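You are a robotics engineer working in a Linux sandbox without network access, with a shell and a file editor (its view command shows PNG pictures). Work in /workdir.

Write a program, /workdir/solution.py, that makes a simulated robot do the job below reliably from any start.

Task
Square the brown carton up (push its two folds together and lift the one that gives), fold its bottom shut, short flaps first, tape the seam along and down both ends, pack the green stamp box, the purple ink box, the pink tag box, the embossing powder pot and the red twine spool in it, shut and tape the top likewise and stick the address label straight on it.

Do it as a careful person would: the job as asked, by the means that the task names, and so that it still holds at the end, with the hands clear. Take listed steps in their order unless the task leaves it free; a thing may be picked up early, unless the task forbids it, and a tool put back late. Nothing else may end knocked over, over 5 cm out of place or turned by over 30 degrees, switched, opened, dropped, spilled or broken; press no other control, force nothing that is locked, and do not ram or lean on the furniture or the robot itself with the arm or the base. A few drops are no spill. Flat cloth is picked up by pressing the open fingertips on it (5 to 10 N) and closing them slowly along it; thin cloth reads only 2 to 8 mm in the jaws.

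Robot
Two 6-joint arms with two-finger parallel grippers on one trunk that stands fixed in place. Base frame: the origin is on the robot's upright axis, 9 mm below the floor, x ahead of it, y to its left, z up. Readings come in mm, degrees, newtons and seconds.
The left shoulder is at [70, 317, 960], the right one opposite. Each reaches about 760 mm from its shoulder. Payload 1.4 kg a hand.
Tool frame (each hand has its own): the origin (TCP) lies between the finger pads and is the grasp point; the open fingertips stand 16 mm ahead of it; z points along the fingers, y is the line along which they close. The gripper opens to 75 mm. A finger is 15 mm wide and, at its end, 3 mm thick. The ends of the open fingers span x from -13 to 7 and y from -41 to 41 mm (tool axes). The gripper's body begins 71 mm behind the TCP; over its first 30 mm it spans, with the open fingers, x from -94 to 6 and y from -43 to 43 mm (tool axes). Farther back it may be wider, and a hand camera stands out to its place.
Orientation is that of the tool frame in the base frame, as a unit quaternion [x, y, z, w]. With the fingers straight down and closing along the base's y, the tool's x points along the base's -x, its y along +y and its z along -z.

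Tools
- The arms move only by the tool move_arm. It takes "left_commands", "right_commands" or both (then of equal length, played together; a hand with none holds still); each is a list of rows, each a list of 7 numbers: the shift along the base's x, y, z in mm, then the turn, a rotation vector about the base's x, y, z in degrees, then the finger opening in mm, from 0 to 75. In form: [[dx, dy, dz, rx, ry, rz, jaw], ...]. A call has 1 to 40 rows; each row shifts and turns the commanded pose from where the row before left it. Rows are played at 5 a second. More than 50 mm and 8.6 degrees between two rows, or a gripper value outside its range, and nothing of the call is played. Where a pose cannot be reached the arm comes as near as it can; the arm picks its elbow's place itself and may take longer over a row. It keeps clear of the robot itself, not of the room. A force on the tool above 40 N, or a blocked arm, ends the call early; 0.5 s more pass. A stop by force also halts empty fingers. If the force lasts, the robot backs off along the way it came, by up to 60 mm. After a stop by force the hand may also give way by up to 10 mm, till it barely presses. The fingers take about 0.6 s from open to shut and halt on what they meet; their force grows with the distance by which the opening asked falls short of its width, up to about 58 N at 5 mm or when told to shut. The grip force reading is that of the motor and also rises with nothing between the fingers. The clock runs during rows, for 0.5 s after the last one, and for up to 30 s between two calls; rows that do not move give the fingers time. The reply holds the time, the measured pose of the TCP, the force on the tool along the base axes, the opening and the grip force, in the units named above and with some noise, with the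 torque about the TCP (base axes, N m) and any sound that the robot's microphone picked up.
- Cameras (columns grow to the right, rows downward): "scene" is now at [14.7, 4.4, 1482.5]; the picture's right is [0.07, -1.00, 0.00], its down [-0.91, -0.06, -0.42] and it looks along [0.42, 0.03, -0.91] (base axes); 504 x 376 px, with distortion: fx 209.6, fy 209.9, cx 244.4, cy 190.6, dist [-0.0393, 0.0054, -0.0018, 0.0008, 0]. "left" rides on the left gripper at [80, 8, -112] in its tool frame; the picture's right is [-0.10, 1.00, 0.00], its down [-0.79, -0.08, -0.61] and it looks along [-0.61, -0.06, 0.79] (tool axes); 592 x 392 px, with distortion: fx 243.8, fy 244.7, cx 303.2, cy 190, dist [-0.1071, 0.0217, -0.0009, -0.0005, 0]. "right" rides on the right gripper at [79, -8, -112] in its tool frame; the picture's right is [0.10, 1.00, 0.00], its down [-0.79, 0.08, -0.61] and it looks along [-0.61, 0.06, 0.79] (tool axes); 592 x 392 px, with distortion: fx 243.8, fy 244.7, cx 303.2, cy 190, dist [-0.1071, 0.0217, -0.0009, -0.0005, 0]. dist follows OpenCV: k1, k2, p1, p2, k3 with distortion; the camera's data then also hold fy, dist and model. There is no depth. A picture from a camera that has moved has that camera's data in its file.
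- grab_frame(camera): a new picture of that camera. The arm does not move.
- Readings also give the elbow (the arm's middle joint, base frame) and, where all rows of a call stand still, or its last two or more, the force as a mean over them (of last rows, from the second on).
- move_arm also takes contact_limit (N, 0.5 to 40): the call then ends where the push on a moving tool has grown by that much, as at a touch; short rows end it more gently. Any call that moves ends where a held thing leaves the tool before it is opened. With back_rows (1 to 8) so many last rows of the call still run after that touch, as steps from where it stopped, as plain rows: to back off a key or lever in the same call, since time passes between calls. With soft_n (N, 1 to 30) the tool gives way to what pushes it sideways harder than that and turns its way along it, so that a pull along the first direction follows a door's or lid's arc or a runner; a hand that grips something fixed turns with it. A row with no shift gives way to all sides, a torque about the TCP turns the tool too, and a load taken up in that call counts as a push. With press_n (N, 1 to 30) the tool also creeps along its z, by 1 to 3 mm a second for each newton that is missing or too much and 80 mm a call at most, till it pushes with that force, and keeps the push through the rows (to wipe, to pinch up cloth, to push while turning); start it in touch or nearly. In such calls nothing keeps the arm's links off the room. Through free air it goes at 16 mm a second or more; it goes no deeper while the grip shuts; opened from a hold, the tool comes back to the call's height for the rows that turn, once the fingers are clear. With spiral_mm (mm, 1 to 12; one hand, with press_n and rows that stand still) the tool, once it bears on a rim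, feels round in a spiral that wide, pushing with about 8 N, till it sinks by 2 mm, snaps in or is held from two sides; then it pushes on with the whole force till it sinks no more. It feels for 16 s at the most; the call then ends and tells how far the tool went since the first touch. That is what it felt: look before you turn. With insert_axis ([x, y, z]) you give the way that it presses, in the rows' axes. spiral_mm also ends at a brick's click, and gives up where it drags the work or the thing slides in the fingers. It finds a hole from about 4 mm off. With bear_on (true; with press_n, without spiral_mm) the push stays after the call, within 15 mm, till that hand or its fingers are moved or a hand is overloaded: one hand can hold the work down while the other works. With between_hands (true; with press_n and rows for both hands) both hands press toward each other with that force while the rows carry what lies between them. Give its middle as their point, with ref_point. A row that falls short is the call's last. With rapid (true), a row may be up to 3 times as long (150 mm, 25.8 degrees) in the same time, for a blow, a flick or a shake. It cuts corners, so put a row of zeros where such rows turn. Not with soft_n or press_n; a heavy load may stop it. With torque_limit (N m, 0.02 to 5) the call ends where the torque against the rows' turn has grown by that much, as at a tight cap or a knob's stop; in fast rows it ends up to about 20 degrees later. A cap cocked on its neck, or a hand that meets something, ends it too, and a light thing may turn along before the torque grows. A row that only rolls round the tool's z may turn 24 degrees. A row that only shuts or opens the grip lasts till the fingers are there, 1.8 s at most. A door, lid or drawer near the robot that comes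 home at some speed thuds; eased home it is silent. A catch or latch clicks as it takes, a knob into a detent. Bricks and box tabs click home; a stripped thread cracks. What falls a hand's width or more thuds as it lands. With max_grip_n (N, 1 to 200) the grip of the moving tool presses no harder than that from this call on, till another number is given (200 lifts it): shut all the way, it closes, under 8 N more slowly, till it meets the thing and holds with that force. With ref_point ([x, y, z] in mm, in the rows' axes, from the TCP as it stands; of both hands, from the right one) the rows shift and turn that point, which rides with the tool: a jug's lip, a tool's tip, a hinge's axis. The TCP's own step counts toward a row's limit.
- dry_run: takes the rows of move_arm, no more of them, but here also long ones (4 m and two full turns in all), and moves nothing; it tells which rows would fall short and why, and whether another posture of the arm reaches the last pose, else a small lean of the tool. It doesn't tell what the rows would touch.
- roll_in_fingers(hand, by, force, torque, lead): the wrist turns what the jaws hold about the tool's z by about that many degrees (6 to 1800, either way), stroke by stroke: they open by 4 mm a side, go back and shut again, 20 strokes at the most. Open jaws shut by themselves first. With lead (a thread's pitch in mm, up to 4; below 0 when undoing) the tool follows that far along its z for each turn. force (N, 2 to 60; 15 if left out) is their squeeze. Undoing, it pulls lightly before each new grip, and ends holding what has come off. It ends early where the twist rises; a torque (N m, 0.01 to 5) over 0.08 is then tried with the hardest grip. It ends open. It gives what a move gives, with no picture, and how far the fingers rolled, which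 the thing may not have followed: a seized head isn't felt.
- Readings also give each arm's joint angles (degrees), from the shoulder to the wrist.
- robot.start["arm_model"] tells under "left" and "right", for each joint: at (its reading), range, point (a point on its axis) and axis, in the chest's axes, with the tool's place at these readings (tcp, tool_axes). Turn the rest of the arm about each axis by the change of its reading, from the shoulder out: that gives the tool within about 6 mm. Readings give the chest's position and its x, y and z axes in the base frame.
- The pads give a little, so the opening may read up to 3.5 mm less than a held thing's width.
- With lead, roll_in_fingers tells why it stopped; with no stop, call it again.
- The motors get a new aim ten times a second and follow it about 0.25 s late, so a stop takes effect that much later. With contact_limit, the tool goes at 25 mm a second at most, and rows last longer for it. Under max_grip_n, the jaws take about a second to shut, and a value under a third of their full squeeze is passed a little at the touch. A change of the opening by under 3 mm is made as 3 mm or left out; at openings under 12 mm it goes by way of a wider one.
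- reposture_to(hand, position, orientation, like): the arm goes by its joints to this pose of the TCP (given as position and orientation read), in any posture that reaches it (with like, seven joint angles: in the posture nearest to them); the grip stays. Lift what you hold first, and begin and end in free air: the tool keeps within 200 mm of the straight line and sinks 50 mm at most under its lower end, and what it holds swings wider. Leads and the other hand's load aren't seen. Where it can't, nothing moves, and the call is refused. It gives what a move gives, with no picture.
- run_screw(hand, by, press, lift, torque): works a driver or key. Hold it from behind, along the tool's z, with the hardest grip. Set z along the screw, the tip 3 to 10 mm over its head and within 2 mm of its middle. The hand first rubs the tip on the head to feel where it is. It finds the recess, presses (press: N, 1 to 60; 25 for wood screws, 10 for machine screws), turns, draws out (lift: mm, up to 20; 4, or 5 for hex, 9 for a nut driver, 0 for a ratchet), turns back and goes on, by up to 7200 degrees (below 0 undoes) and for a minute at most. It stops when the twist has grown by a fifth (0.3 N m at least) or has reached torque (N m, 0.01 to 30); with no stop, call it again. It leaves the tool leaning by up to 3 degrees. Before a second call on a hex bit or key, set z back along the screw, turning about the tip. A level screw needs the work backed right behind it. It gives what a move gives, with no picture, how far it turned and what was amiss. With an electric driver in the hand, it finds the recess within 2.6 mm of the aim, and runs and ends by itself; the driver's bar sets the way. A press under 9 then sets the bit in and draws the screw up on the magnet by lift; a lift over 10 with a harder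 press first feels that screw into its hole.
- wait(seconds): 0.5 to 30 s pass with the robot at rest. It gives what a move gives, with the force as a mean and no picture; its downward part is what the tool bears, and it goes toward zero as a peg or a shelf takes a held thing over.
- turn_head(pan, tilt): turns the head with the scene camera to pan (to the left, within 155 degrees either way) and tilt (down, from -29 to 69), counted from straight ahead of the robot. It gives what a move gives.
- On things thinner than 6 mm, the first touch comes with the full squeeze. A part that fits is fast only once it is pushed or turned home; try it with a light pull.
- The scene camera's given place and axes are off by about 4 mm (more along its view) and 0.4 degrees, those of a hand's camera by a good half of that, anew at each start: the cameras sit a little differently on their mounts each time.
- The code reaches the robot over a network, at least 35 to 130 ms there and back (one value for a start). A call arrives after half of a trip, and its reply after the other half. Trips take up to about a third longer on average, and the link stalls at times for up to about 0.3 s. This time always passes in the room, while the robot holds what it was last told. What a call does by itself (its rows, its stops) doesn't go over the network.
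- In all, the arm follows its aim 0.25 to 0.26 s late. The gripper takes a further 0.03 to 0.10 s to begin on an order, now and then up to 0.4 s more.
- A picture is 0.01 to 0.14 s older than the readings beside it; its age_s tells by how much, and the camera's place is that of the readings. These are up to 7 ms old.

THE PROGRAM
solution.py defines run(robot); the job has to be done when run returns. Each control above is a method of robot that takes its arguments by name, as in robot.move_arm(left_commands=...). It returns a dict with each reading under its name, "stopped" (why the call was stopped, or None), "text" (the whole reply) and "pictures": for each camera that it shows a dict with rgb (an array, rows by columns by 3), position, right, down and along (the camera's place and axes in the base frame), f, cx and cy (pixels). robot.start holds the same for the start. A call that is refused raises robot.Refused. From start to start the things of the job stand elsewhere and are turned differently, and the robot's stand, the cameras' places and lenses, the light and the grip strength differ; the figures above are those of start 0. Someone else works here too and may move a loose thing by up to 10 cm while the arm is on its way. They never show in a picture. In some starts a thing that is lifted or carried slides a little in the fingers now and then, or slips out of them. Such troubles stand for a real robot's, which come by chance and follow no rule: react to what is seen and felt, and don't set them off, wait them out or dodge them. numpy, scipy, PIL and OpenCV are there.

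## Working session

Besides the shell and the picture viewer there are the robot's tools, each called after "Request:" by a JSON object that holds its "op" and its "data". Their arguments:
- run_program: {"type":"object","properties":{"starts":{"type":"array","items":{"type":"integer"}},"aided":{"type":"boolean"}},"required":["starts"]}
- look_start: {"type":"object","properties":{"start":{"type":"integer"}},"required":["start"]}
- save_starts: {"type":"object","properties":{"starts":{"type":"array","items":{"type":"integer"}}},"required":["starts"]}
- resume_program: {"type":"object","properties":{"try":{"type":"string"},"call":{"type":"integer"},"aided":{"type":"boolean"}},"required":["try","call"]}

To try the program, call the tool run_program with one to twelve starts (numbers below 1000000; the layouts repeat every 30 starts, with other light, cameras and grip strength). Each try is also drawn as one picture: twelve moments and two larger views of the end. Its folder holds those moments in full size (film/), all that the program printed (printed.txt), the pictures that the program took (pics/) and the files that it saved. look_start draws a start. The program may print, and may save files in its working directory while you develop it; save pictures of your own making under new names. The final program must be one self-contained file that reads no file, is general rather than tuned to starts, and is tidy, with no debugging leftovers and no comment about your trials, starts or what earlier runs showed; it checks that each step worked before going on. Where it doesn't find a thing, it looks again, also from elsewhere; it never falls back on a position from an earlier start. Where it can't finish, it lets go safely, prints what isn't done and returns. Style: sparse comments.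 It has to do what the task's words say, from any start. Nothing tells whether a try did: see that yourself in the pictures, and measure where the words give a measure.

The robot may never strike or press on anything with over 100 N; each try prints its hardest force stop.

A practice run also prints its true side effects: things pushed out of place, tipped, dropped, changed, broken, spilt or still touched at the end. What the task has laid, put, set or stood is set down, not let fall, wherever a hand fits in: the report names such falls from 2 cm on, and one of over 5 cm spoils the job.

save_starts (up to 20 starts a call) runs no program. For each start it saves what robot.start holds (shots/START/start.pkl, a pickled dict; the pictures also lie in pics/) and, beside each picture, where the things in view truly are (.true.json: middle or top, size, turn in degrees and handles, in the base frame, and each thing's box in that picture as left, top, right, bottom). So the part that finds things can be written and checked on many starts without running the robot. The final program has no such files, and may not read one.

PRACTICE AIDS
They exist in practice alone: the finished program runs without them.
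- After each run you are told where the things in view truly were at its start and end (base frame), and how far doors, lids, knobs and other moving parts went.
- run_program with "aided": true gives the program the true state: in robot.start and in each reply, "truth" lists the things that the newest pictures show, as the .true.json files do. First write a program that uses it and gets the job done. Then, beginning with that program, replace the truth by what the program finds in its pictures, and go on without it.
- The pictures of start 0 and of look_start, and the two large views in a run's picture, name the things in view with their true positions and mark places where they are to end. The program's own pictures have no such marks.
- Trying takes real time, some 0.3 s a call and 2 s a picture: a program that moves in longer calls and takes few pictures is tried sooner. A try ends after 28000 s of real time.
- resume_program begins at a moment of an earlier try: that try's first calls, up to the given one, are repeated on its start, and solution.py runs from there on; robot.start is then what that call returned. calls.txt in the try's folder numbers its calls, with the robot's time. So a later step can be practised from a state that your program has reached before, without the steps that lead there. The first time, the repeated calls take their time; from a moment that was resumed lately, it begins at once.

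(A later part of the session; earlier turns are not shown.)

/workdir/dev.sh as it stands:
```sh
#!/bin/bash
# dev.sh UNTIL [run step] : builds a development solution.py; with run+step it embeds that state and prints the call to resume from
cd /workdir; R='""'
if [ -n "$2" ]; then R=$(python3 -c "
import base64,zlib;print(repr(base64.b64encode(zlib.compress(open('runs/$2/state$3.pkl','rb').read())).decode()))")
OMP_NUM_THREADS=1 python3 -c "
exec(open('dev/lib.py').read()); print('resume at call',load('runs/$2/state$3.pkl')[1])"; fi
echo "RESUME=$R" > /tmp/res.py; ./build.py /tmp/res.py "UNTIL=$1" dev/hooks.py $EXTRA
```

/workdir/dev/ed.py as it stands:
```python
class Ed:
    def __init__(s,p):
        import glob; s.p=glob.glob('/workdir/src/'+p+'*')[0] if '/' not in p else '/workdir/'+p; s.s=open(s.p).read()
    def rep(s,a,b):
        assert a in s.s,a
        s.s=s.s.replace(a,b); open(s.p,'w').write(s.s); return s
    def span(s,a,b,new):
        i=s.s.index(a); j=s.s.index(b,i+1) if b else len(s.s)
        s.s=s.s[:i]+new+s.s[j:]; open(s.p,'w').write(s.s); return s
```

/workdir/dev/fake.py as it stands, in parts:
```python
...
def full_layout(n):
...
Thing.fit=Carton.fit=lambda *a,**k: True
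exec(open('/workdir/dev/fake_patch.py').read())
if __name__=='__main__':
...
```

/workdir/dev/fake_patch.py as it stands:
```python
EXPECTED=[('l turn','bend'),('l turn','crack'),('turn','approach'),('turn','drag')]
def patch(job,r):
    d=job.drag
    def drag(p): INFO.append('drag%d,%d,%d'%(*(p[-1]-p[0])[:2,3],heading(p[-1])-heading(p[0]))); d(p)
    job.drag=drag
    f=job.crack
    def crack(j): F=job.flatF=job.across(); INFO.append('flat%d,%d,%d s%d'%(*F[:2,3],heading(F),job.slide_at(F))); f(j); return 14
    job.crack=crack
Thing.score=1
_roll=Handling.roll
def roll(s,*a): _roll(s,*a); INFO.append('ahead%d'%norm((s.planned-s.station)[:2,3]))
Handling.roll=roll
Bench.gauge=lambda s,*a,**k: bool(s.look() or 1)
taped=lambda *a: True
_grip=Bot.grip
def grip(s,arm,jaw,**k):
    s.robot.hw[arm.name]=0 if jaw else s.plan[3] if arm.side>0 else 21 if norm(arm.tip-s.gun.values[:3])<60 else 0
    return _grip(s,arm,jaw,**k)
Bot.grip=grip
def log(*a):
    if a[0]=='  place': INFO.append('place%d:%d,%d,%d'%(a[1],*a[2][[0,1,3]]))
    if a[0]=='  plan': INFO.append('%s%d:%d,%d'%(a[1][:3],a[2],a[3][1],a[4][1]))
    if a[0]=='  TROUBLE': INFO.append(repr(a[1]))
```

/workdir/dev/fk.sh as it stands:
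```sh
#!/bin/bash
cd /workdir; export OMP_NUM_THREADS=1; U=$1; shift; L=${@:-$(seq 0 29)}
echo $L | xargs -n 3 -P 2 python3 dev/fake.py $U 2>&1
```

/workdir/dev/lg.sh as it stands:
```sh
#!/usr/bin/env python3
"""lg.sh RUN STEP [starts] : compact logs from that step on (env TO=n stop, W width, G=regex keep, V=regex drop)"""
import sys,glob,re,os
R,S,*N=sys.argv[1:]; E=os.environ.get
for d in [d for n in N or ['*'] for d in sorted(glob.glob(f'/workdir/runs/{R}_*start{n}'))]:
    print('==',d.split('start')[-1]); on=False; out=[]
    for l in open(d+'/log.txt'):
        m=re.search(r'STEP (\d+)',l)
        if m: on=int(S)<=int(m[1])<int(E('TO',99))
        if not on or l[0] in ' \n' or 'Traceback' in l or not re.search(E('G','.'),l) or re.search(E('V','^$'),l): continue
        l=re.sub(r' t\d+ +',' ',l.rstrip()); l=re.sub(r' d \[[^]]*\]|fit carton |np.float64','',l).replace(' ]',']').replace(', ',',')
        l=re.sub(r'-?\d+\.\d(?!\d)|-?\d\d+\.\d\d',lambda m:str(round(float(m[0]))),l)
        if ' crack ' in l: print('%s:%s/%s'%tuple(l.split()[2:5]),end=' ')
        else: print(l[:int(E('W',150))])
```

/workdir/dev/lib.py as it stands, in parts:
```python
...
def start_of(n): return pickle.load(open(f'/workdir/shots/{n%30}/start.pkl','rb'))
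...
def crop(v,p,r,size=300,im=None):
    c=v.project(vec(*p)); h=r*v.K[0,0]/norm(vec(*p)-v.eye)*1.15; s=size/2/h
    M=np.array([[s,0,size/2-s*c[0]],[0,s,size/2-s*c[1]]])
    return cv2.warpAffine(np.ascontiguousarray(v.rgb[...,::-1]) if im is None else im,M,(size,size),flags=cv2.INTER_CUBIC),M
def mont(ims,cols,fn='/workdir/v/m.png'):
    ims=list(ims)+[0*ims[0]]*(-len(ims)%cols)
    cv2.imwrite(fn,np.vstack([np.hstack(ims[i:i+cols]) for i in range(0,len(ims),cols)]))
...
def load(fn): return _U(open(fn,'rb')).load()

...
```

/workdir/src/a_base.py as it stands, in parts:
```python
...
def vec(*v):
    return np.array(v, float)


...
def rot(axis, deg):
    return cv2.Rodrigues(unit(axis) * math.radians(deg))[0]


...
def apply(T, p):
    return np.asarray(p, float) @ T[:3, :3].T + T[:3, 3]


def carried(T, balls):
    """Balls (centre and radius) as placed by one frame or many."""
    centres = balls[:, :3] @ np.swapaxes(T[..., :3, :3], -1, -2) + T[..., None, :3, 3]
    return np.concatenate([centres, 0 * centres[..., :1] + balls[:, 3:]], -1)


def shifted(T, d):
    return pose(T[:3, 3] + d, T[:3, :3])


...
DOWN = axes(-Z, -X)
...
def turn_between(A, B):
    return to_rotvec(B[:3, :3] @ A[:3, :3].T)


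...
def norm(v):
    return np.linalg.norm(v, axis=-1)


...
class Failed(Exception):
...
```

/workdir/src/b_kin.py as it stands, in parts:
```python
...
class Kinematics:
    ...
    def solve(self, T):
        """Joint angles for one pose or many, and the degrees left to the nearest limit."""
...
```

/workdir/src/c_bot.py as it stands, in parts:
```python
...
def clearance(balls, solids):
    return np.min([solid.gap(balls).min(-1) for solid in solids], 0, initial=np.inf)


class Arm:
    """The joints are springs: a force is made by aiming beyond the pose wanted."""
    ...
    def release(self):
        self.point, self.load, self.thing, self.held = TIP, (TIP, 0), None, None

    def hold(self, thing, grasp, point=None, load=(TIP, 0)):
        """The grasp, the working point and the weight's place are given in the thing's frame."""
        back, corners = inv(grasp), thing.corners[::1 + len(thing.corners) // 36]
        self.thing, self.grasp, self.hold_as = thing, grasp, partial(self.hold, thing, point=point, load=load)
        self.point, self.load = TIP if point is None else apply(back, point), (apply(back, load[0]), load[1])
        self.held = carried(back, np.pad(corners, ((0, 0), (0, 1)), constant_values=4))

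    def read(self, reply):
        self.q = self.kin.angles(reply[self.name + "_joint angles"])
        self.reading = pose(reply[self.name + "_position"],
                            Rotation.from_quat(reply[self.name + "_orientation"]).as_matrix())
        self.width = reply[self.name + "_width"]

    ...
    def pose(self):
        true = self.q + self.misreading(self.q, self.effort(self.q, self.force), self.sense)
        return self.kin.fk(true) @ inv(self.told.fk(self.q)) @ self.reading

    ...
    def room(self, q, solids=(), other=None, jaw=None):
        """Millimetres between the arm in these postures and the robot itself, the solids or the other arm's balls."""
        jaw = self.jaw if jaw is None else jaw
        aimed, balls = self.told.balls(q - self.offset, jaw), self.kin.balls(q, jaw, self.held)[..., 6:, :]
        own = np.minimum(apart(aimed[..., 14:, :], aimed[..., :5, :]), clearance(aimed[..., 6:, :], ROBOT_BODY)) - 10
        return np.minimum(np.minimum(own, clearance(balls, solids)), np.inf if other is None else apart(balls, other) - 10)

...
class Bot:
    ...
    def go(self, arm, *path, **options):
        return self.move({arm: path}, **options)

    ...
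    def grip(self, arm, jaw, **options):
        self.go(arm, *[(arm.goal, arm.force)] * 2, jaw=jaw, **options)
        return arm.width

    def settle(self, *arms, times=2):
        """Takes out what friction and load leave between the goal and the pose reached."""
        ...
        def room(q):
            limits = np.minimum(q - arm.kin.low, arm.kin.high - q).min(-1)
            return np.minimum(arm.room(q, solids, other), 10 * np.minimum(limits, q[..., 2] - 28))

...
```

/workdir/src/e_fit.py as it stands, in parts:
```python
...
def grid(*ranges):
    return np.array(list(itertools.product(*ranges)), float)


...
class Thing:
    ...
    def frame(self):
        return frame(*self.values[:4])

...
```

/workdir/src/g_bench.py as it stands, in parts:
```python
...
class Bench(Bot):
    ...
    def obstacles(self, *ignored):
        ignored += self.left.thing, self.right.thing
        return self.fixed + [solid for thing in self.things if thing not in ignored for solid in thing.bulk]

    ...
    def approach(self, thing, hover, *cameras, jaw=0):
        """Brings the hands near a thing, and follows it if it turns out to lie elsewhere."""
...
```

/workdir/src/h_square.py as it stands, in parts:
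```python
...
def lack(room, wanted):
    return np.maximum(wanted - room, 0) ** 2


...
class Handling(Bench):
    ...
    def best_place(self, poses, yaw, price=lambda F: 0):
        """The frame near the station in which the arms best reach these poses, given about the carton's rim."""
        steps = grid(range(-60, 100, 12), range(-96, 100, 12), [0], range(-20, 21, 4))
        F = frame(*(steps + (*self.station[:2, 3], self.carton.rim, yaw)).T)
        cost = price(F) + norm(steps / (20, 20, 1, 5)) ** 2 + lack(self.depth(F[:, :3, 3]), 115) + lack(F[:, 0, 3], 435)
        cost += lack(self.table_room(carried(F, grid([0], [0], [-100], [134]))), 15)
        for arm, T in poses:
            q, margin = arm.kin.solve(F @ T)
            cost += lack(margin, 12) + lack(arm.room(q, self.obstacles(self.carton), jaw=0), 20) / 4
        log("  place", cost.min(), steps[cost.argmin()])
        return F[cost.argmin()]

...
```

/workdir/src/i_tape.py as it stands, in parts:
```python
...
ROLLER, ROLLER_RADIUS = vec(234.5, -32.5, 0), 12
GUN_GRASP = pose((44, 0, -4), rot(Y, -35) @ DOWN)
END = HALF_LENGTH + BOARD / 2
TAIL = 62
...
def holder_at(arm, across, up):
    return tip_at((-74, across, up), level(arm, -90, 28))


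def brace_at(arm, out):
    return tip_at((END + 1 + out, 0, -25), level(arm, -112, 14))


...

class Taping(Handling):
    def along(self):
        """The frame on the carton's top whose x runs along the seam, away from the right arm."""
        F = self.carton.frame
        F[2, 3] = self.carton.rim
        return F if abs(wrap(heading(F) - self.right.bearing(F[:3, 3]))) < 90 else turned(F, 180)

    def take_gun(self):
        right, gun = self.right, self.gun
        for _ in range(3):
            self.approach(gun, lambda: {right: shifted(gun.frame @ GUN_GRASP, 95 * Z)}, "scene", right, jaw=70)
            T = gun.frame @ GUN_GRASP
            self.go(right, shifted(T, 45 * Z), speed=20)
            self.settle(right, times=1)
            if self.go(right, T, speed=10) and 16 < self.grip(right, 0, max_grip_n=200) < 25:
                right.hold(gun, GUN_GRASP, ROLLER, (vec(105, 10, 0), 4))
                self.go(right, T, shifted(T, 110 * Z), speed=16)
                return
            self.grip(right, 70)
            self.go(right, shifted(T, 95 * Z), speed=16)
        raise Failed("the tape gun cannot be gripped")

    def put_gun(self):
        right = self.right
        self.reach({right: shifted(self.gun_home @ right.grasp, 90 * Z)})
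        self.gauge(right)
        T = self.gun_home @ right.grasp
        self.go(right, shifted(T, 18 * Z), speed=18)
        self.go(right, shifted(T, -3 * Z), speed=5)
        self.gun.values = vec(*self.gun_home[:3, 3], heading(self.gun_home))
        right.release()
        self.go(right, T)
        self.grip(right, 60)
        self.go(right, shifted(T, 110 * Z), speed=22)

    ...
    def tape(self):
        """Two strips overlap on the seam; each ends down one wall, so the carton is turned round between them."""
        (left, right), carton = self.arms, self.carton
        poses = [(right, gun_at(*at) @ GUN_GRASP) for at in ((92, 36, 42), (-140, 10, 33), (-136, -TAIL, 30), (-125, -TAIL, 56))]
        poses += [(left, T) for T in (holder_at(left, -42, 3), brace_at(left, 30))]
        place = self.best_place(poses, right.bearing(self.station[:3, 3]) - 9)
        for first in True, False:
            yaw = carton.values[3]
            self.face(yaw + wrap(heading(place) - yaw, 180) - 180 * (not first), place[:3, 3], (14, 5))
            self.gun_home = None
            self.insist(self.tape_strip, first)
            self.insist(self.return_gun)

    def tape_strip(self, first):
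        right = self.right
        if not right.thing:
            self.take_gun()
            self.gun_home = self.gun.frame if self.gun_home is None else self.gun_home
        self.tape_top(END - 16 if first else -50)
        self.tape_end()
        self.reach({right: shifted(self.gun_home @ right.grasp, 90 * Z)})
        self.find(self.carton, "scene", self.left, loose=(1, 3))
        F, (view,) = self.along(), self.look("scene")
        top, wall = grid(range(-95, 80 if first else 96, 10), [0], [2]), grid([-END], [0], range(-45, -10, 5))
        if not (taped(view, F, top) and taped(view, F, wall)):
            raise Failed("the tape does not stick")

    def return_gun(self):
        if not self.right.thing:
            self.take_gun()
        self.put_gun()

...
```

View /workdir/v/m.png

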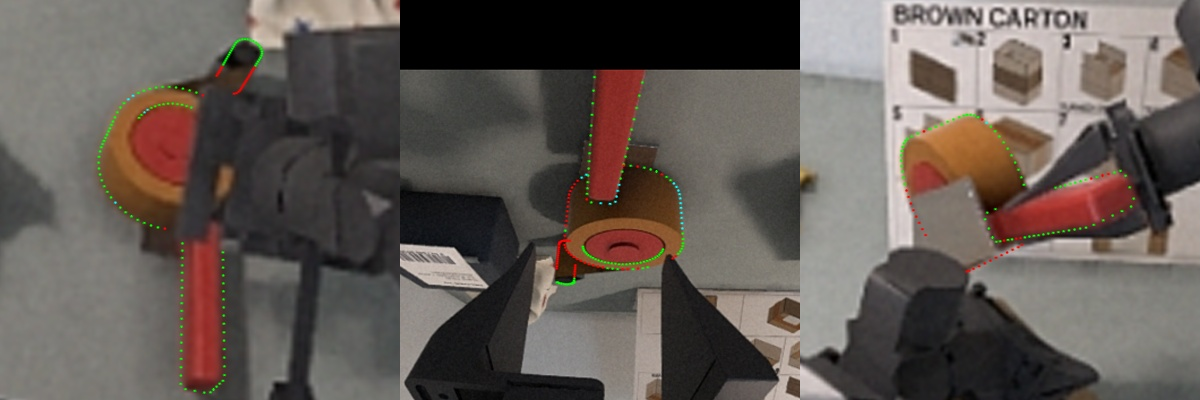

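```bash
cd /workdir && export OMP_NUM_THREADS=1; python3 - <<'EOF'
exec(open('/workdir/dev/ed.py').read())
Ed('i_').rep("pose((44, 0, -4)","pose((48, 0, -4)").rep("(holder_at(left, -42, 3), brace_at(left, 30))","(holder_at(left, -42, 3), brace_at(left, 5))").rep("jaw=70","jaw=56").rep("self.grip(right, 70)","self.grip(right, 56)").rep("self.grip(right, 60)","self.grip(right, 56)")
Ed('h_').rep('''            cost += lack(margin, 12) + lack(arm.room(q, self.obstacles(self.carton), jaw=0), 20) / 4
''','''            room = arm.room(q, self.obstacles(self.carton), jaw=0)
            cost += lack(margin, 12) + lack(room, 20) / 4 + 3 * lack(room, 6)
''')
EOF
python3 dev/places.py 16 18 21 2>&1 | cut -d'|' -f1-3; cat > /tmp/a.py <<'EOF'
exec(open('/workdir/dev/fake.py').read().split("if __name__")[0])
for n in range(27):
    L=full_layout(n); arm=Arm(start_of(n),'right'); T=frame(*L['gun'])@GUN_GRASP; q,m=arm.kin.solve(T); r=arm.room(q,jaw=20)
    q2,m2=arm.kin.solve(shifted(T,95*Z))
    if min(r,arm.room(q2,jaw=20))<25 or m<8: print(n,L['gun'],q,m.round(),r.round(),m2.round(),arm.room(q2,jaw=20).round())
    if n==18:
        for dx,dy,dyaw in ((40,0,0),(40,0,20),(40,0,-20),(30,0,25),(30,0,-25),(45,0,25),(45,0,-25),(60,0,0)):
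            G=frame(*L['gun'])@frame(95+dx,dy,0,dyaw)@pose(-95*X); q,m=arm.kin.solve(G@GUN_GRASP); print('  ',dx,dyaw,m.round(),arm.room(q,jaw=20).round())
        for lam in (25,15,5,-5):
            q,m=arm.kin.solve(frame(*L['gun'])@pose((35,0,-4),rot(Y,-lam)@DOWN)); print('  lam',lam,q,m.round(),arm.room(q,jaw=20).round())
EOF
python3 /tmp/a.py
```

```text
16 st [440 -40] | 440,-40,-4 tab24 dep170 m14(2) own23(2) ob89(5) | 500,-52,4 tab11 dep231 m13(1) own14(2) ob31(5) 
18 st [460 -85] | 496,-61,8 tab12 dep296 m1(1) own7(2) ob16(5) | 496,-49,12 tab2 dep294 m11(1) own14(1) ob16(5) 
21 st [485 -45] | 461,-45,0 tab14 dep226 m12(5) own16(2) ob51(5) | 497,-33,8 tab19 dep261 m16(2) own22(2) ob33(5) 
4 [ 288.7 -253.1  761.7    2. ] [ 12.1  15.  157.4 -26.9  -5.8   8.3] 18.0 15.0 26.0 23.0
9 [ 292.9 -287.7  770.   -11.7] [  3.8  12.1 157.  -23.1  -8.8  12.8] 18.0 21.0 27.0 32.0
16 [ 294.6 -399.5  774.3   -3. ] [-23.8  14.2 151.4 -18.8  11.8 -17.3] 24.0 21.0 33.0 35.0
18 [ 218.5 -394.2  761.5  -11.2] [-31.9   8.1 168.1 -29.5  11.7 -17.2] 7.0 -53.0 18.0 -4.0
   40 0 15.0 -14.0
   40 20 22.0 10.0
   40 -20 15.0 9.0
   30 25 22.0 21.0
   30 -25 14.0 8.0
   45 25 25.0 29.0
   45 -25 17.0 23.0
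   60 0 20.0 5.0
  lam 25 [-30.2   6.6 161.7 -12.1   7.9 -17.3] 13.0 -56.0
  lam 15 [-27.7  11.2 152.2   2.1   4.2 -15.9] 23.0 -41.0
  lam 5 [-25.7  17.8 142.5  14.8   1.2 -14.4] 32.0 -24.0
  lam -5 [-24.2  25.5 132.7  26.7  -1.1 -12.9] 42.0 -2.0
```

```bash
cd /workdir && export OMP_NUM_THREADS=1; python3 - <<'EOF'
exec(open('/workdir/dev/ed.py').read())
Ed('i_').rep("END = HALF","STEEP_GRASP = pose((20, 0, 7), rot(Y, 18) @ DOWN)\nEND = HALF").span("    def take_gun","    def put_gun",'''    def lift_gun(self):
        def grasp():
            return GUN_GRASP if right.room(right.kin.solve(gun.frame @ GUN_GRASP)[0]) > 2 else STEEP_GRASP

        right, gun = self.right, self.gun
        self.approach(gun, lambda: {right: shifted(gun.frame @ grasp(), 95 * Z)}, "scene", right, jaw=56)
        if self.gun_home is None or self.gun_rests and norm((gun.frame - self.gun_home)[:2, 3]) > 20:
            self.gun_home = gun.frame
        T, self.gun_rests = gun.frame @ grasp(), False
        self.go(right, shifted(T, 45 * Z), speed=20)
        self.settle(right, times=1)
        if not (self.go(right, T, speed=10) and 16 < self.grip(right, 0, max_grip_n=200) < 25):
            self.grip(right, 56)
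            self.go(right, shifted(T, 95 * Z), speed=16)
            raise Failed("the tape gun cannot be gripped")
        right.hold(gun, grasp(), ROLLER, (vec(105, 10, 0), 4))
        self.go(right, T, shifted(T, 110 * Z), speed=16)

    def take_gun(self):
        """Where the handle lies too near the robot for the working grasp, the gun is first shifted a little."""
        right = self.right
        if not right.thing:
            self.lift_gun()
        if norm(turn_between(right.grasp, GUN_GRASP)) > 14:
            steps = grid(range(0, 100, 4), range(-20, 21, 10), [0], range(-22, 23, 2))
            places = self.gun_home @ frame(*(steps + (95, 0, 0, 0)).T) @ pose(-95 * X)
            cost = 4 * lack(right.room(right.kin.solve(places @ GUN_GRASP)[0]), 12) + norm(steps / (20, 20, 1, 14)) ** 2
            self.gun_home = places[(cost + lack(clearance(carried(places @ right.grasp, right.held), self.obstacles()), 5)).argmin()]
            log("  shift gun", steps[cost.argmin()], cost.min())
            self.put_gun()
            raise Failed("the tape gun cannot be held for taping")

''').rep('''        right.release()
        self.go(right, T)''','''        right.release()
        self.gun_rests = True
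        self.go(right, T)''').rep('''            self.gun_home = None
''','').rep('''        if not right.thing:
            self.take_gun()
            self.gun_home = self.gun.frame if self.gun_home is None else self.gun_home
''','''        self.take_gun()
''').rep('''        if not self.right.thing:
            self.take_gun()''','''        if not self.right.thing:
            self.lift_gun()''').rep('''class Taping(Handling):
''','''class Taping(Handling):
    gun_home, gun_rests = None, True

''')
Ed('dev/fake_patch.py').rep("    if a[0]=='  TROUBLE'","    if a[0]=='  shift gun': INFO.append(str(a))\n    if a[0]=='  TROUBLE'").rep("EXPECTED=[","EXPECTED=[('r gun','lift_gun'),('r gun','put_gun'),('l box','pick'),('l pot','pick'),('l spool','pick'),('l tray','pick'),('r feeder','take_label'),")
EOF
FROM=4 dev/fk.sh 4 18 | cut -c1-600; ./dev.sh 9 054_start9 8
```

```text
18 t335 c141 p105 [460. -85.  -8.] drag99,-8,-3 flat460,-127,-7 s33 ahead0 place176:36,24,8 ('  shift gun', array([  0., -20.,   0.,  18.]), np.float64(2.6530612244897966)) Failed('the tape gun cannot be held for taping') | 4 l turn -6 clamp231 | 4 arms -6 tape_top110 | 4 r turn -1 tape_end130 | 4 r platform -1 lift_gun56 | 4 r back -55 approach76
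resume at call 434
```

Request:
{"op": "resume_program", "data": {"try": "054_start9", "call": 434, "aided": true}}

```text
start 9: the program ran to its end; ended at 1057 s after 143 calls; force stops 0; side effects: none; picture: runs/055_start9/film.png
truly, at the start (base frame, mm): brown carton middle [471.0, 29.0, 742.0], turned -91.0 degrees; green stamp box middle [448.0, 426.0, 762.0], turned -21.0 degrees; brown carton inside top [426.0, 30.0, 819.0], turned -91.0 degrees; purple ink box middle [417.0, 344.0, 760.0], turned -21.0 degrees; pink tag box middle [385.0, 259.0, 758.0], turned -21.0 degrees; embossing powder pot middle [510.0, 358.0, 766.0], turned -21.0 degrees; red twine spool middle [476.0, 269.0, 767.0], turned -21.0 degrees; address label middle [432.0, -468.0, 816.0], turned -102.0 degrees; red tape gun middle [393.0, -287.0, 770.0], turned -11.0 degrees; label feeder middle [458.0, -474.0, 778.0], turned -102.0 degrees; brown carton right bottom flap middle [382.0, -150.0, 745.0], turned to -0.0 degrees (shut 90.0, open 0.0); brown carton back bottom flap middle [379.0, -119.0, 752.0], turned to 0.0 degrees (shut 90.0, open 0.0); order goods board middle [449.0, 327.0, 746.0], turned -21.0 degrees; brown carton back wall middle [468.0, -121.0, 752.0], turned to 178.0 degrees (shut 90.0, open 0.0); brown carton back top flap middle [556.0, -123.0, 752.0], turned to 0.0 degrees (shut 90.0, open 0.0)
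truly, at the end (base frame, mm): brown carton middle [527.0, -56.0, 793.0], turned -148.0 degrees; address label middle [500.0, -16.0, 846.0], turned -55.0 degrees
truly, parts that move: brown carton right bottom flap turns from 90 (shut) to 0 (open) degrees: -0 at the start, -0 to 89.7 on the way, 89.7 at the end; brown carton back bottom flap turns from 90 (shut) to 0 (open) degrees: 0 at the start, 0 to 90 on the way, 89.9 at the end; brown carton back wall turns from 90 (shut) to 0 (open) degrees: 178 at the start, 90.3 to 178 on the way, 90.3 at the end; brown carton back top flap turns from 90 (shut) to 0 (open) degrees: 0 at the start, 0 to 90.8 on the way, 90.1 at the end; brown carton front top flap turns from 90 (shut) to 0 (open) degrees: 0.3 at the start, 0.3 to 90.3 on the way, 90.1 at the end; brown carton left top flap turns from 90 (shut) to 0 (open) degrees: -45.5 at the start, -45.5 to 99.2 on the way, 89.8 at the end; brown carton right top flap turns from 90 (shut) to 0 (open) degrees: -46.7 at the start, -46.7 to 98.8 on the way, 89.8 at the end; brown carton left wall turns from 90 (shut) to 0 (open) degrees: 89.7 at the start, 89.7 to 89.7 on the way, 89.7 at the end
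reached 10 577 1056.8
```

```bash
cd /workdir && V="heard|clamp" W=170 dev/lg.sh 055 8 9
```

```text
== 9
434 STEP 8 tape its top
434 place 3.24 [36 0 0 0]
436 ok 0.83 [428 2 740 84 0 82 44 82 43] [434,3,749] 84 FT=44 LT=86 RT=86
441 ok 0.84 [478 2 739 44 -0 83 43 82 43] [483,5,749] 45 BT=44 FT=44 LT=86 RT=86
443 ok 0.85 [478 2 739 44 -0 83 43 82 43] [483,5,749] 45 BB=90 BT=44 FB=90 FT=44 LT=86 RT=86
448 ok 0.76 [481 4 739 30 -1 84 43 83 45] [488,7,749] 31 BB=90 BT=44 FB=90 FT=44 LT=86 RT=86
451 fit tape gun ok 0.59 [299 -288 770 -11] [([303,-285,770],-11)]
459 ok 0.73 [482 6 738 31 0 85 42 83 45] [488,7,749] 31 BB=90 BT=44 FT=44 LT=86 RT=86
462 gauge 0.51 [1 0 2 -1 -2 1]
463 holder [-77 -36 10]
466 tack [76 -6 9] rip,ripsnaprip
468 end [-98 -5 10]
473 wall (-62,30,7) [-126 5 -62] [108 -2 -27] rip,rip,rip,rip,snap,rip
474 wall (-62,56,0) [-129 6 -59] [111 -1 -27] rip,rip,rip,rip,snap,ripsnap
478 ok 0.73 [478 6 737 32 0 89 75 89 85] BT=90 FB=90 FT=90
479 taped 1.00 [52 52 52 50 51 52 51 50 49 50 50 48 49 49 49 47 48 46]
479 taped 1.00 [41 40 40 41 44 50 54]
483 gauge 0.64 [-1 -1 0 1 2 0]
490 ok 0.75 [476 5 740 31 0 89 76 89 85] BB=90 BT=90 FB=90 FT=90
495 ok 0.78 [485 -5 740 -46 1 89 76 89 85] BB=90 BT=90 FB=90 FT=90
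497 ok 0.80 [485 -4 740 -46 1 89 77 89 85] BB=90 BT=90 FB=90 FT=90
502 ok 0.80 [484 -3 740 -135 0 89 77 89 85] BB=90 BT=90 FB=90 FT=90
504 ok 0.81 [484 -3 740 -135 0 89 78 89 85] BB=90 BT=90 FB=90 FT=90
509 ok 0.78 [481 5 739 -150 0 89 79 89 84] BB=90 BT=90 FB=90 FT=90
512 fit tape gun ok 0.58 [292 -289 769 -11] [([296,-286,770],-11)]
520 ok 0.65 [483 5 737 -150 0 89 81 89 85] BT=90 FB=90 FT=90
523 gauge 0.55 [2 -1 0 -1 -1 2]
526 tack [-78 -3 11] rip,rip,rip,rip,snap,ripsnaprip,rip
527 end [-100 -1 10]
532 wall (-62,30,7) [-128 5 -65] [111 -1 -26] rip,rip,rip,snap,rip
533 wall (-62,56,0) [-131 7 -60] [115 -1 -25] rip,rip,rip,snap,riprip,rip,snap
537 ok 0.72 [483 7 737 -148 0 89 85 89 74] BB=90 BT=90 FT=90
538 taped 1.00 [54 54 52 52 52 51 50 50 52 49 49 48 49 48 48 48 47 46 49 49]
538 taped 1.00 [41 42 42 44 46 49 52]
542 gauge 0.63 [-2 0 -2 1 0 -1]
547 STEP 9 stick the label on
550 fit label feeder ok 0.68 [424 -470 818 -12] [([458,-474,778],-102)]
555 pinch 0.20
559 ok 0.67 [480 8 739 -148 -1 89 84 89 75] BB=90 BT=90 FT=90
562 gauge 0.41 [-1 0 -0 0 -4 -2]
576 ok 0.67 [479 6 740 -149 0 89 84 89 76] BB=89 BT=90 FT=90
577 fit address label ok 0.89 [494 -19 847 34] [([500,-16,846],-55)]
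```

View /workdir/runs/055_start9/film.png

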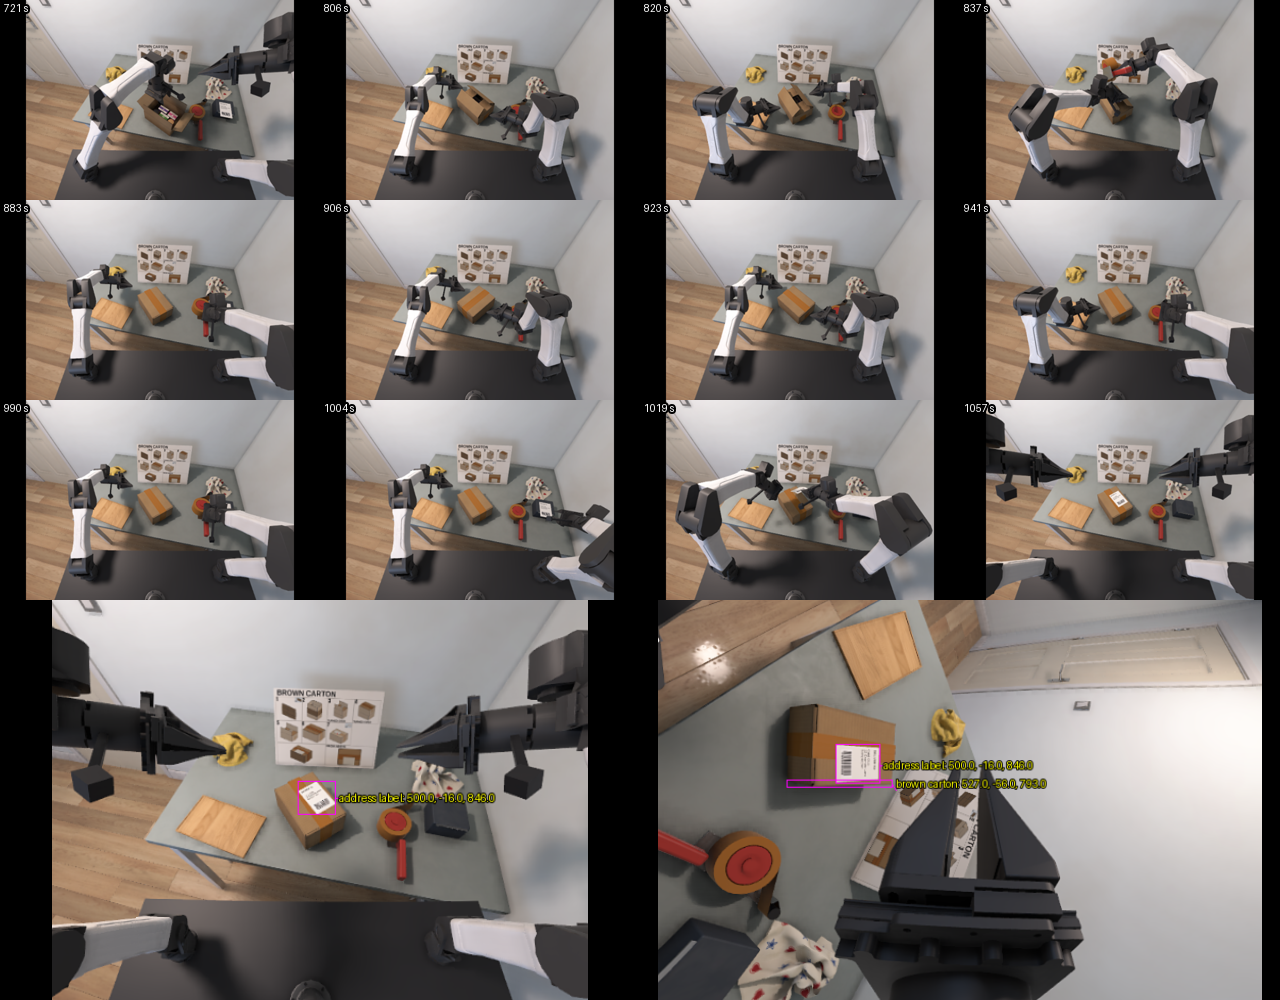

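```bash
cd /workdir; G=" wall" dev/lg.sh 052 4 9 20 23; export OMP_NUM_THREADS=1; python3 - <<'EOF'
exec(open('/workdir/dev/lib.py').read())
ims=[]
for f,k,p,r in (('f490_carton',0,(-108,0,70),70),('f576_carton',0,(108,0,70),70),('f576_carton',1,(60,0,100),130),('f576_carton',2,(0,0,100),130),('f509_carton',0,(0,0,100),130),('f559_carton',1,(0,0,100),130)):
    th,b,vs,a,kw=load(f'runs/055_start9/{f}.pkl'); ims.append(crop(vs[k],apply(th.frame,p),r,400)[0])
mont(ims,3)
EOF
```

```text
== 9
167 wall (-62,30,7) [-121 2 -61] [113 1 -40] rip,rip
168 wall (-62,56,0) [-126 5 -60] [116 1 -30] rip,ripsnap
226 wall (-62,30,7) [-120 2 -62] [112 2 -36] rip,rip
227 wall (-62,56,0) [-124 7 -58] [116 0 -30] rip,ripsnap
== 20
228 wall (-62,30,7) [-121 2 -61] [110 2 -37] rip,rip
229 wall (-62,56,0) [-127 3 -61] [112 2 -26] rip,ripsnap
287 wall (-62,30,7) [-120 6 -58] [112 3 -42] rip,rip
288 wall (-62,56,0) [-126 6 -62] [113 2 -30] rip,ripsnap
== 23
219 wall (-62,30,7) [-121 1 -62] [112 2 -38] rip,rip
220 wall (-62,56,0) [-128 7 -60] [115 1 -28] rip,ripsnap
278 wall (-62,30,7) [-118 0 -58] [112 2 -38] rip,rip
279 wall (-62,56,0) [-123 4 -59] [113 0 -28] rip,ripsnapTraceback (most recent call last):
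  File "<stdin>", line 4, in <module>
IndexError: list index out of range
```

View /workdir/v/m.png

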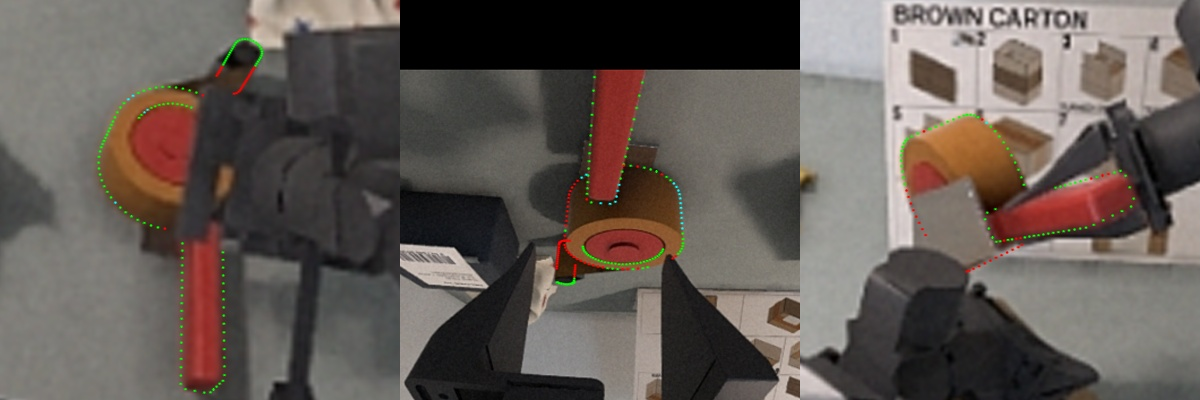

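```bash
cd /workdir && export OMP_NUM_THREADS=1; python3 - <<'EOF'
exec(open('/workdir/dev/lib.py').read())
ims=[]
for f,k,p,r in (('f490_carton',0,(-108,0,70),70),('f576_carton',0,(108,0,70),70),('f559_carton',1,(0,0,100),130)):
    th,b,vs,a,kw=load(f'runs/055_start9/{f}.pkl'); ims.append(crop(vs[k],apply(th.frame,p),r,400)[0])
mont(ims,3)
EOF
ls runs/055_start9/film
```

```text
00_721s.png
01_806s.png
02_820s.png
03_837s.png
04_883s.png
05_906s.png
06_923s.png
07_941s.png
08_990s.png
09_1004s.png
10_1019s.png
11_1057s.png
```

View /workdir/v/m.png

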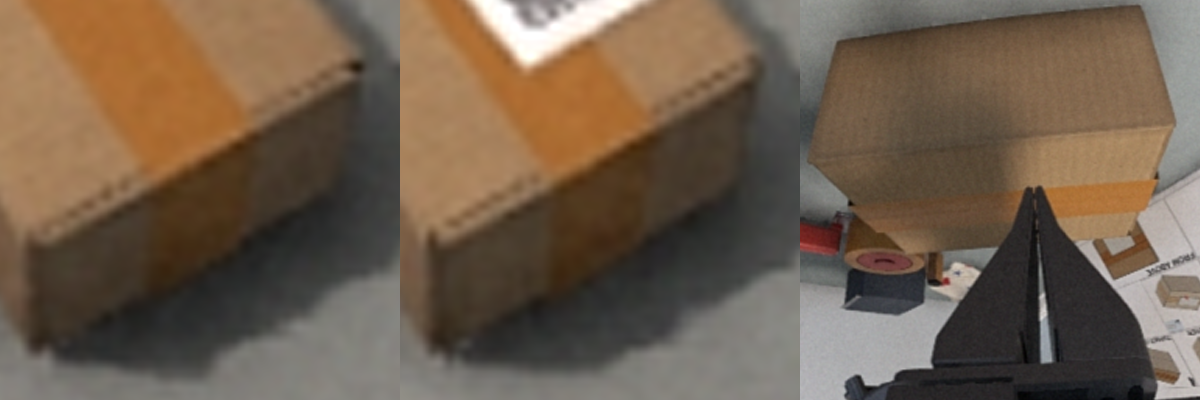

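View /workdir/runs/055_start9/g562.jpg

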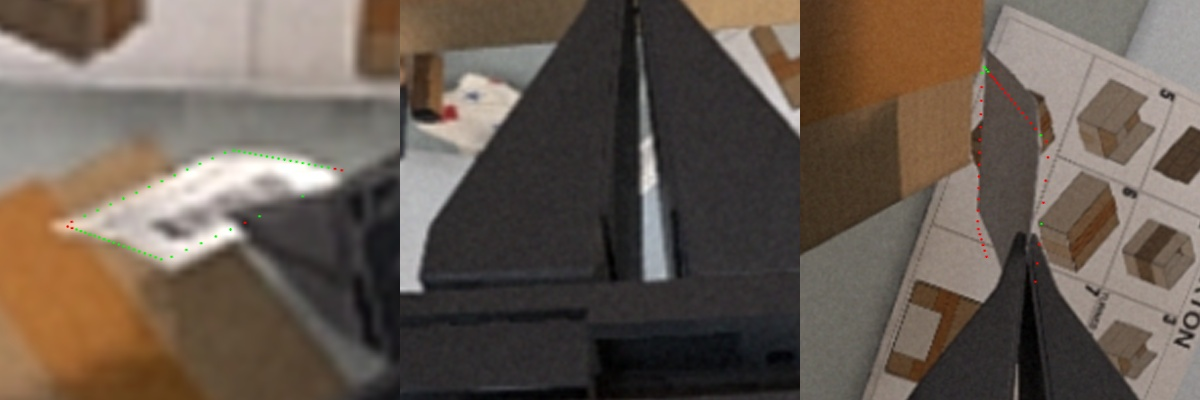

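```bash
cd /workdir && export OMP_NUM_THREADS=1; sed -n '/^def features/,$p' src/d_calib.py; cat build.py
```

```text
def features(view):
    sift = cv2.SIFT_create(nfeatures=1300, contrastThreshold=0.018, enable_precise_upscale=True)
    keys, marks = sift.detectAndCompute(cv2.cvtColor(view.rgb, cv2.COLOR_RGB2GRAY), None)
    if len(keys) < 10:
        return np.zeros((0, 2)), np.zeros((0, 128))
    pixels = [key.pt for key in keys]
    free = view.sees(view.eye + 1500 * view.rays(pixels))
    return view.straighten(pixels)[free], np.sqrt(marks / marks.sum(1, keepdims=True))[free]


def sightings(views):
    """Rows of (landmark, view, x, y) for the features that three views or more share."""
    found = [features(view) for view in views]
    spots = np.vstack([np.c_[np.full(len(xy), i), xy] for i, (xy, _) in enumerate(found)])
    spots, ids = np.unique(spots, axis=0, return_inverse=True)
    ids = np.split(ids.ravel(), np.cumsum([len(xy) for xy, _ in found]))
    links = []
    for i, j in itertools.combinations(range(len(views)), 2):
        if min(len(ids[i]), len(ids[j])) < 12 or norm(views[i].eye - views[j].eye) < 40:
            continue
        distance = 1 - found[i][1] @ found[j][1].T
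        best, nearest = distance.argmin(1), np.partition(distance, 1, axis=1)
        a = np.flatnonzero((distance.argmin(0)[best] == np.arange(len(best))) & (nearest[:, 0] < 0.66 * nearest[:, 1]))
        if len(a) >= 12:
            _, fits = cv2.findEssentialMat(found[i][0][a], found[j][0][best[a]], np.eye(3), cv2.USAC_MAGSAC, 0.999, 0.005)
            if fits is not None and fits.sum() >= 11:
                links.append(np.c_[ids[i][a], ids[j][best[a]]][fits[:, 0] > 0])
    if not links:
        raise Failed("the cameras see nothing in common")
    links = np.vstack(links).T
    group = connected_components(coo_matrix((np.ones(links.shape[1]), tuple(links)), (len(spots),) * 2))[1]
    size = np.bincount(group)
    distinct = np.bincount(np.unique(np.c_[group, spots[:, 0]], axis=0)[:, 0].astype(int))
    keep = ((size >= 3) & (size == distinct))[group]
    return np.unique(group[keep], return_inverse=True)[1], spots[keep, 0].astype(int), spots[keep, 1:]


def summed(index, values, count):
    total = np.zeros((count,) + values.shape[1:])
    np.add.at(total, index, values)
    return total


def apply_errors(bot, views, errors):
    """Sets the errors in the robot's model; gives each camera's pose and how it moves with them."""
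    rows, owners = errors.reshape(-1, 6), (*bot.arms, bot)
    for owner, error in zip(owners, rows):
        owner.mount = pose(error[:3], from_rotvec(error[3:]))
    for arm, offset, stand in zip(bot.arms, rows[3:5], rows[5:7]):
        arm.offset, arm.kin.base, arm.kin.stand = offset, arm.told.base + stand[:3], from_rotvec(stand[3:])
    slopes = np.zeros((len(views), len(rows), 6, 6))
    for i, view in enumerate(views):
        view.place(rows[7 + i])
        owner = owners.index(view.arm or bot)
        slopes[i, owner] = np.kron(np.eye(2), view.pose[:3, :3])
        if view.arm:
            _, points, dirs, _ = view.arm.kin.chain(view.true_q)
            slopes[i, [3 + owner, 7 + i]] = np.c_[np.radians(np.cross(dirs, view.eye - points)), dirs].T
            slopes[i, 5 + owner] = np.eye(6)
            slopes[i, 5 + owner, :3, 3:] = np.radians(np.cross(np.eye(3), view.eye - points[0])).T
    return np.array([view.pose for view in views]), slopes.transpose(0, 2, 1, 3).reshape(6 * len(views), -1)


def calibrate(bot, views):
    """Bundle adjustment of the joints' and the camera mounts' errors."""
    mark, seen_by, xy = sightings(views)
    marks, count, focal = mark.max() + 1, len(views), 245
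    spread = np.r_[HAND_CAMERA_ERROR, HAND_CAMERA_ERROR, HEAD_CAMERA_ERROR, JOINT_ERROR, JOINT_ERROR,
                   STAND_ERROR, STAND_ERROR, [0.06] * (6 * count)]
    errors = np.zeros(len(spread))
    T = apply_errors(bot, views, errors)[0][seen_by]
    rays = np.einsum("nij,nj->ni", T[:, :3, :3], np.c_[xy, np.ones(len(xy))])
    rays /= norm(rays)[:, None]
    across = 1.001 * np.eye(3) - rays[:, :, None] * rays[:, None]
    points = np.linalg.solve(summed(mark, across, marks),
                             summed(mark, across @ (T[:, :3, 3] + 500 * rays)[..., None], marks))[..., 0]
    for step in range(18):
        T, slopes = apply_errors(bot, views, errors)
        R, reach = T[seen_by, :3, :3], points[mark] - T[seen_by, :3, 3]
        c = np.einsum("nji,nj->ni", R, reach)
        depth = np.maximum(c[:, 2:], 30)
        miss = focal * (c[:, :2] / depth - xy)
        scale = max(0.6, 20 * 0.7 ** step)
        weight = 2 * (c[:, 2] > 30) / (scale ** 2 + dot(miss, miss))
        by_point = (focal / depth)[:, None] * np.swapaxes(R[:, :, :2] - R[:, :, 2:] * (c[:, :2] / depth)[:, None], 1, 2)
        J = np.concatenate([by_point, -by_point, np.radians(np.cross(by_point, reach[:, None])), miss[..., None]], 2)
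        H = weight[:, None, None] * np.swapaxes(J, 1, 2) @ J
        of_point, of_view = summed(mark, H[:, :3], marks), summed(seen_by, H[:, 3:9], count)
        V = np.linalg.inv(of_point[:, :, :3] * (1 + 1e-4 * np.eye(3)) + 1e-6 * np.eye(3))
        W, WV = np.zeros((2, count, 6, marks, 3))
        W[seen_by, :, mark], WV[seen_by, :, mark] = H[:, 3:9, :3], H[:, 3:9, :3] @ V[mark]
        W, WV = W.reshape(6 * count, -1), WV.reshape(6 * count, -1)
        reduced = block_diag(*of_view[:, :, 3:9]) - WV @ W.T
        pull = of_view[:, :, 9].ravel() - WV @ of_point[:, :, 9].ravel()
        change = -np.linalg.solve(slopes.T @ reduced @ slopes + np.diag(spread ** -2), slopes.T @ pull + errors / spread ** 2)
        errors = errors + change
        points -= np.einsum("mij,mj->mi", V, of_point[:, :, 9] + (slopes @ change @ W).reshape(-1, 3))
    apply_errors(bot, views, errors)
    return errors, norm(miss), seen_by, points, mark


#!/usr/bin/env python3
"""build.py [dev files...] : concatenates src/*.py (+ dev files) into solution.py"""
import sys,glob
src=''.join(open(f).read() for f in sorted(glob.glob('/workdir/src/*.py')))
for f in sys.argv[1:]: src+='\n'+(f+'\n' if '=' in f else open(f).read())
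src=src.rstrip()+'\n'
compile(src,'solution.py','exec'); open('/workdir/solution.py','w').write(src)
```

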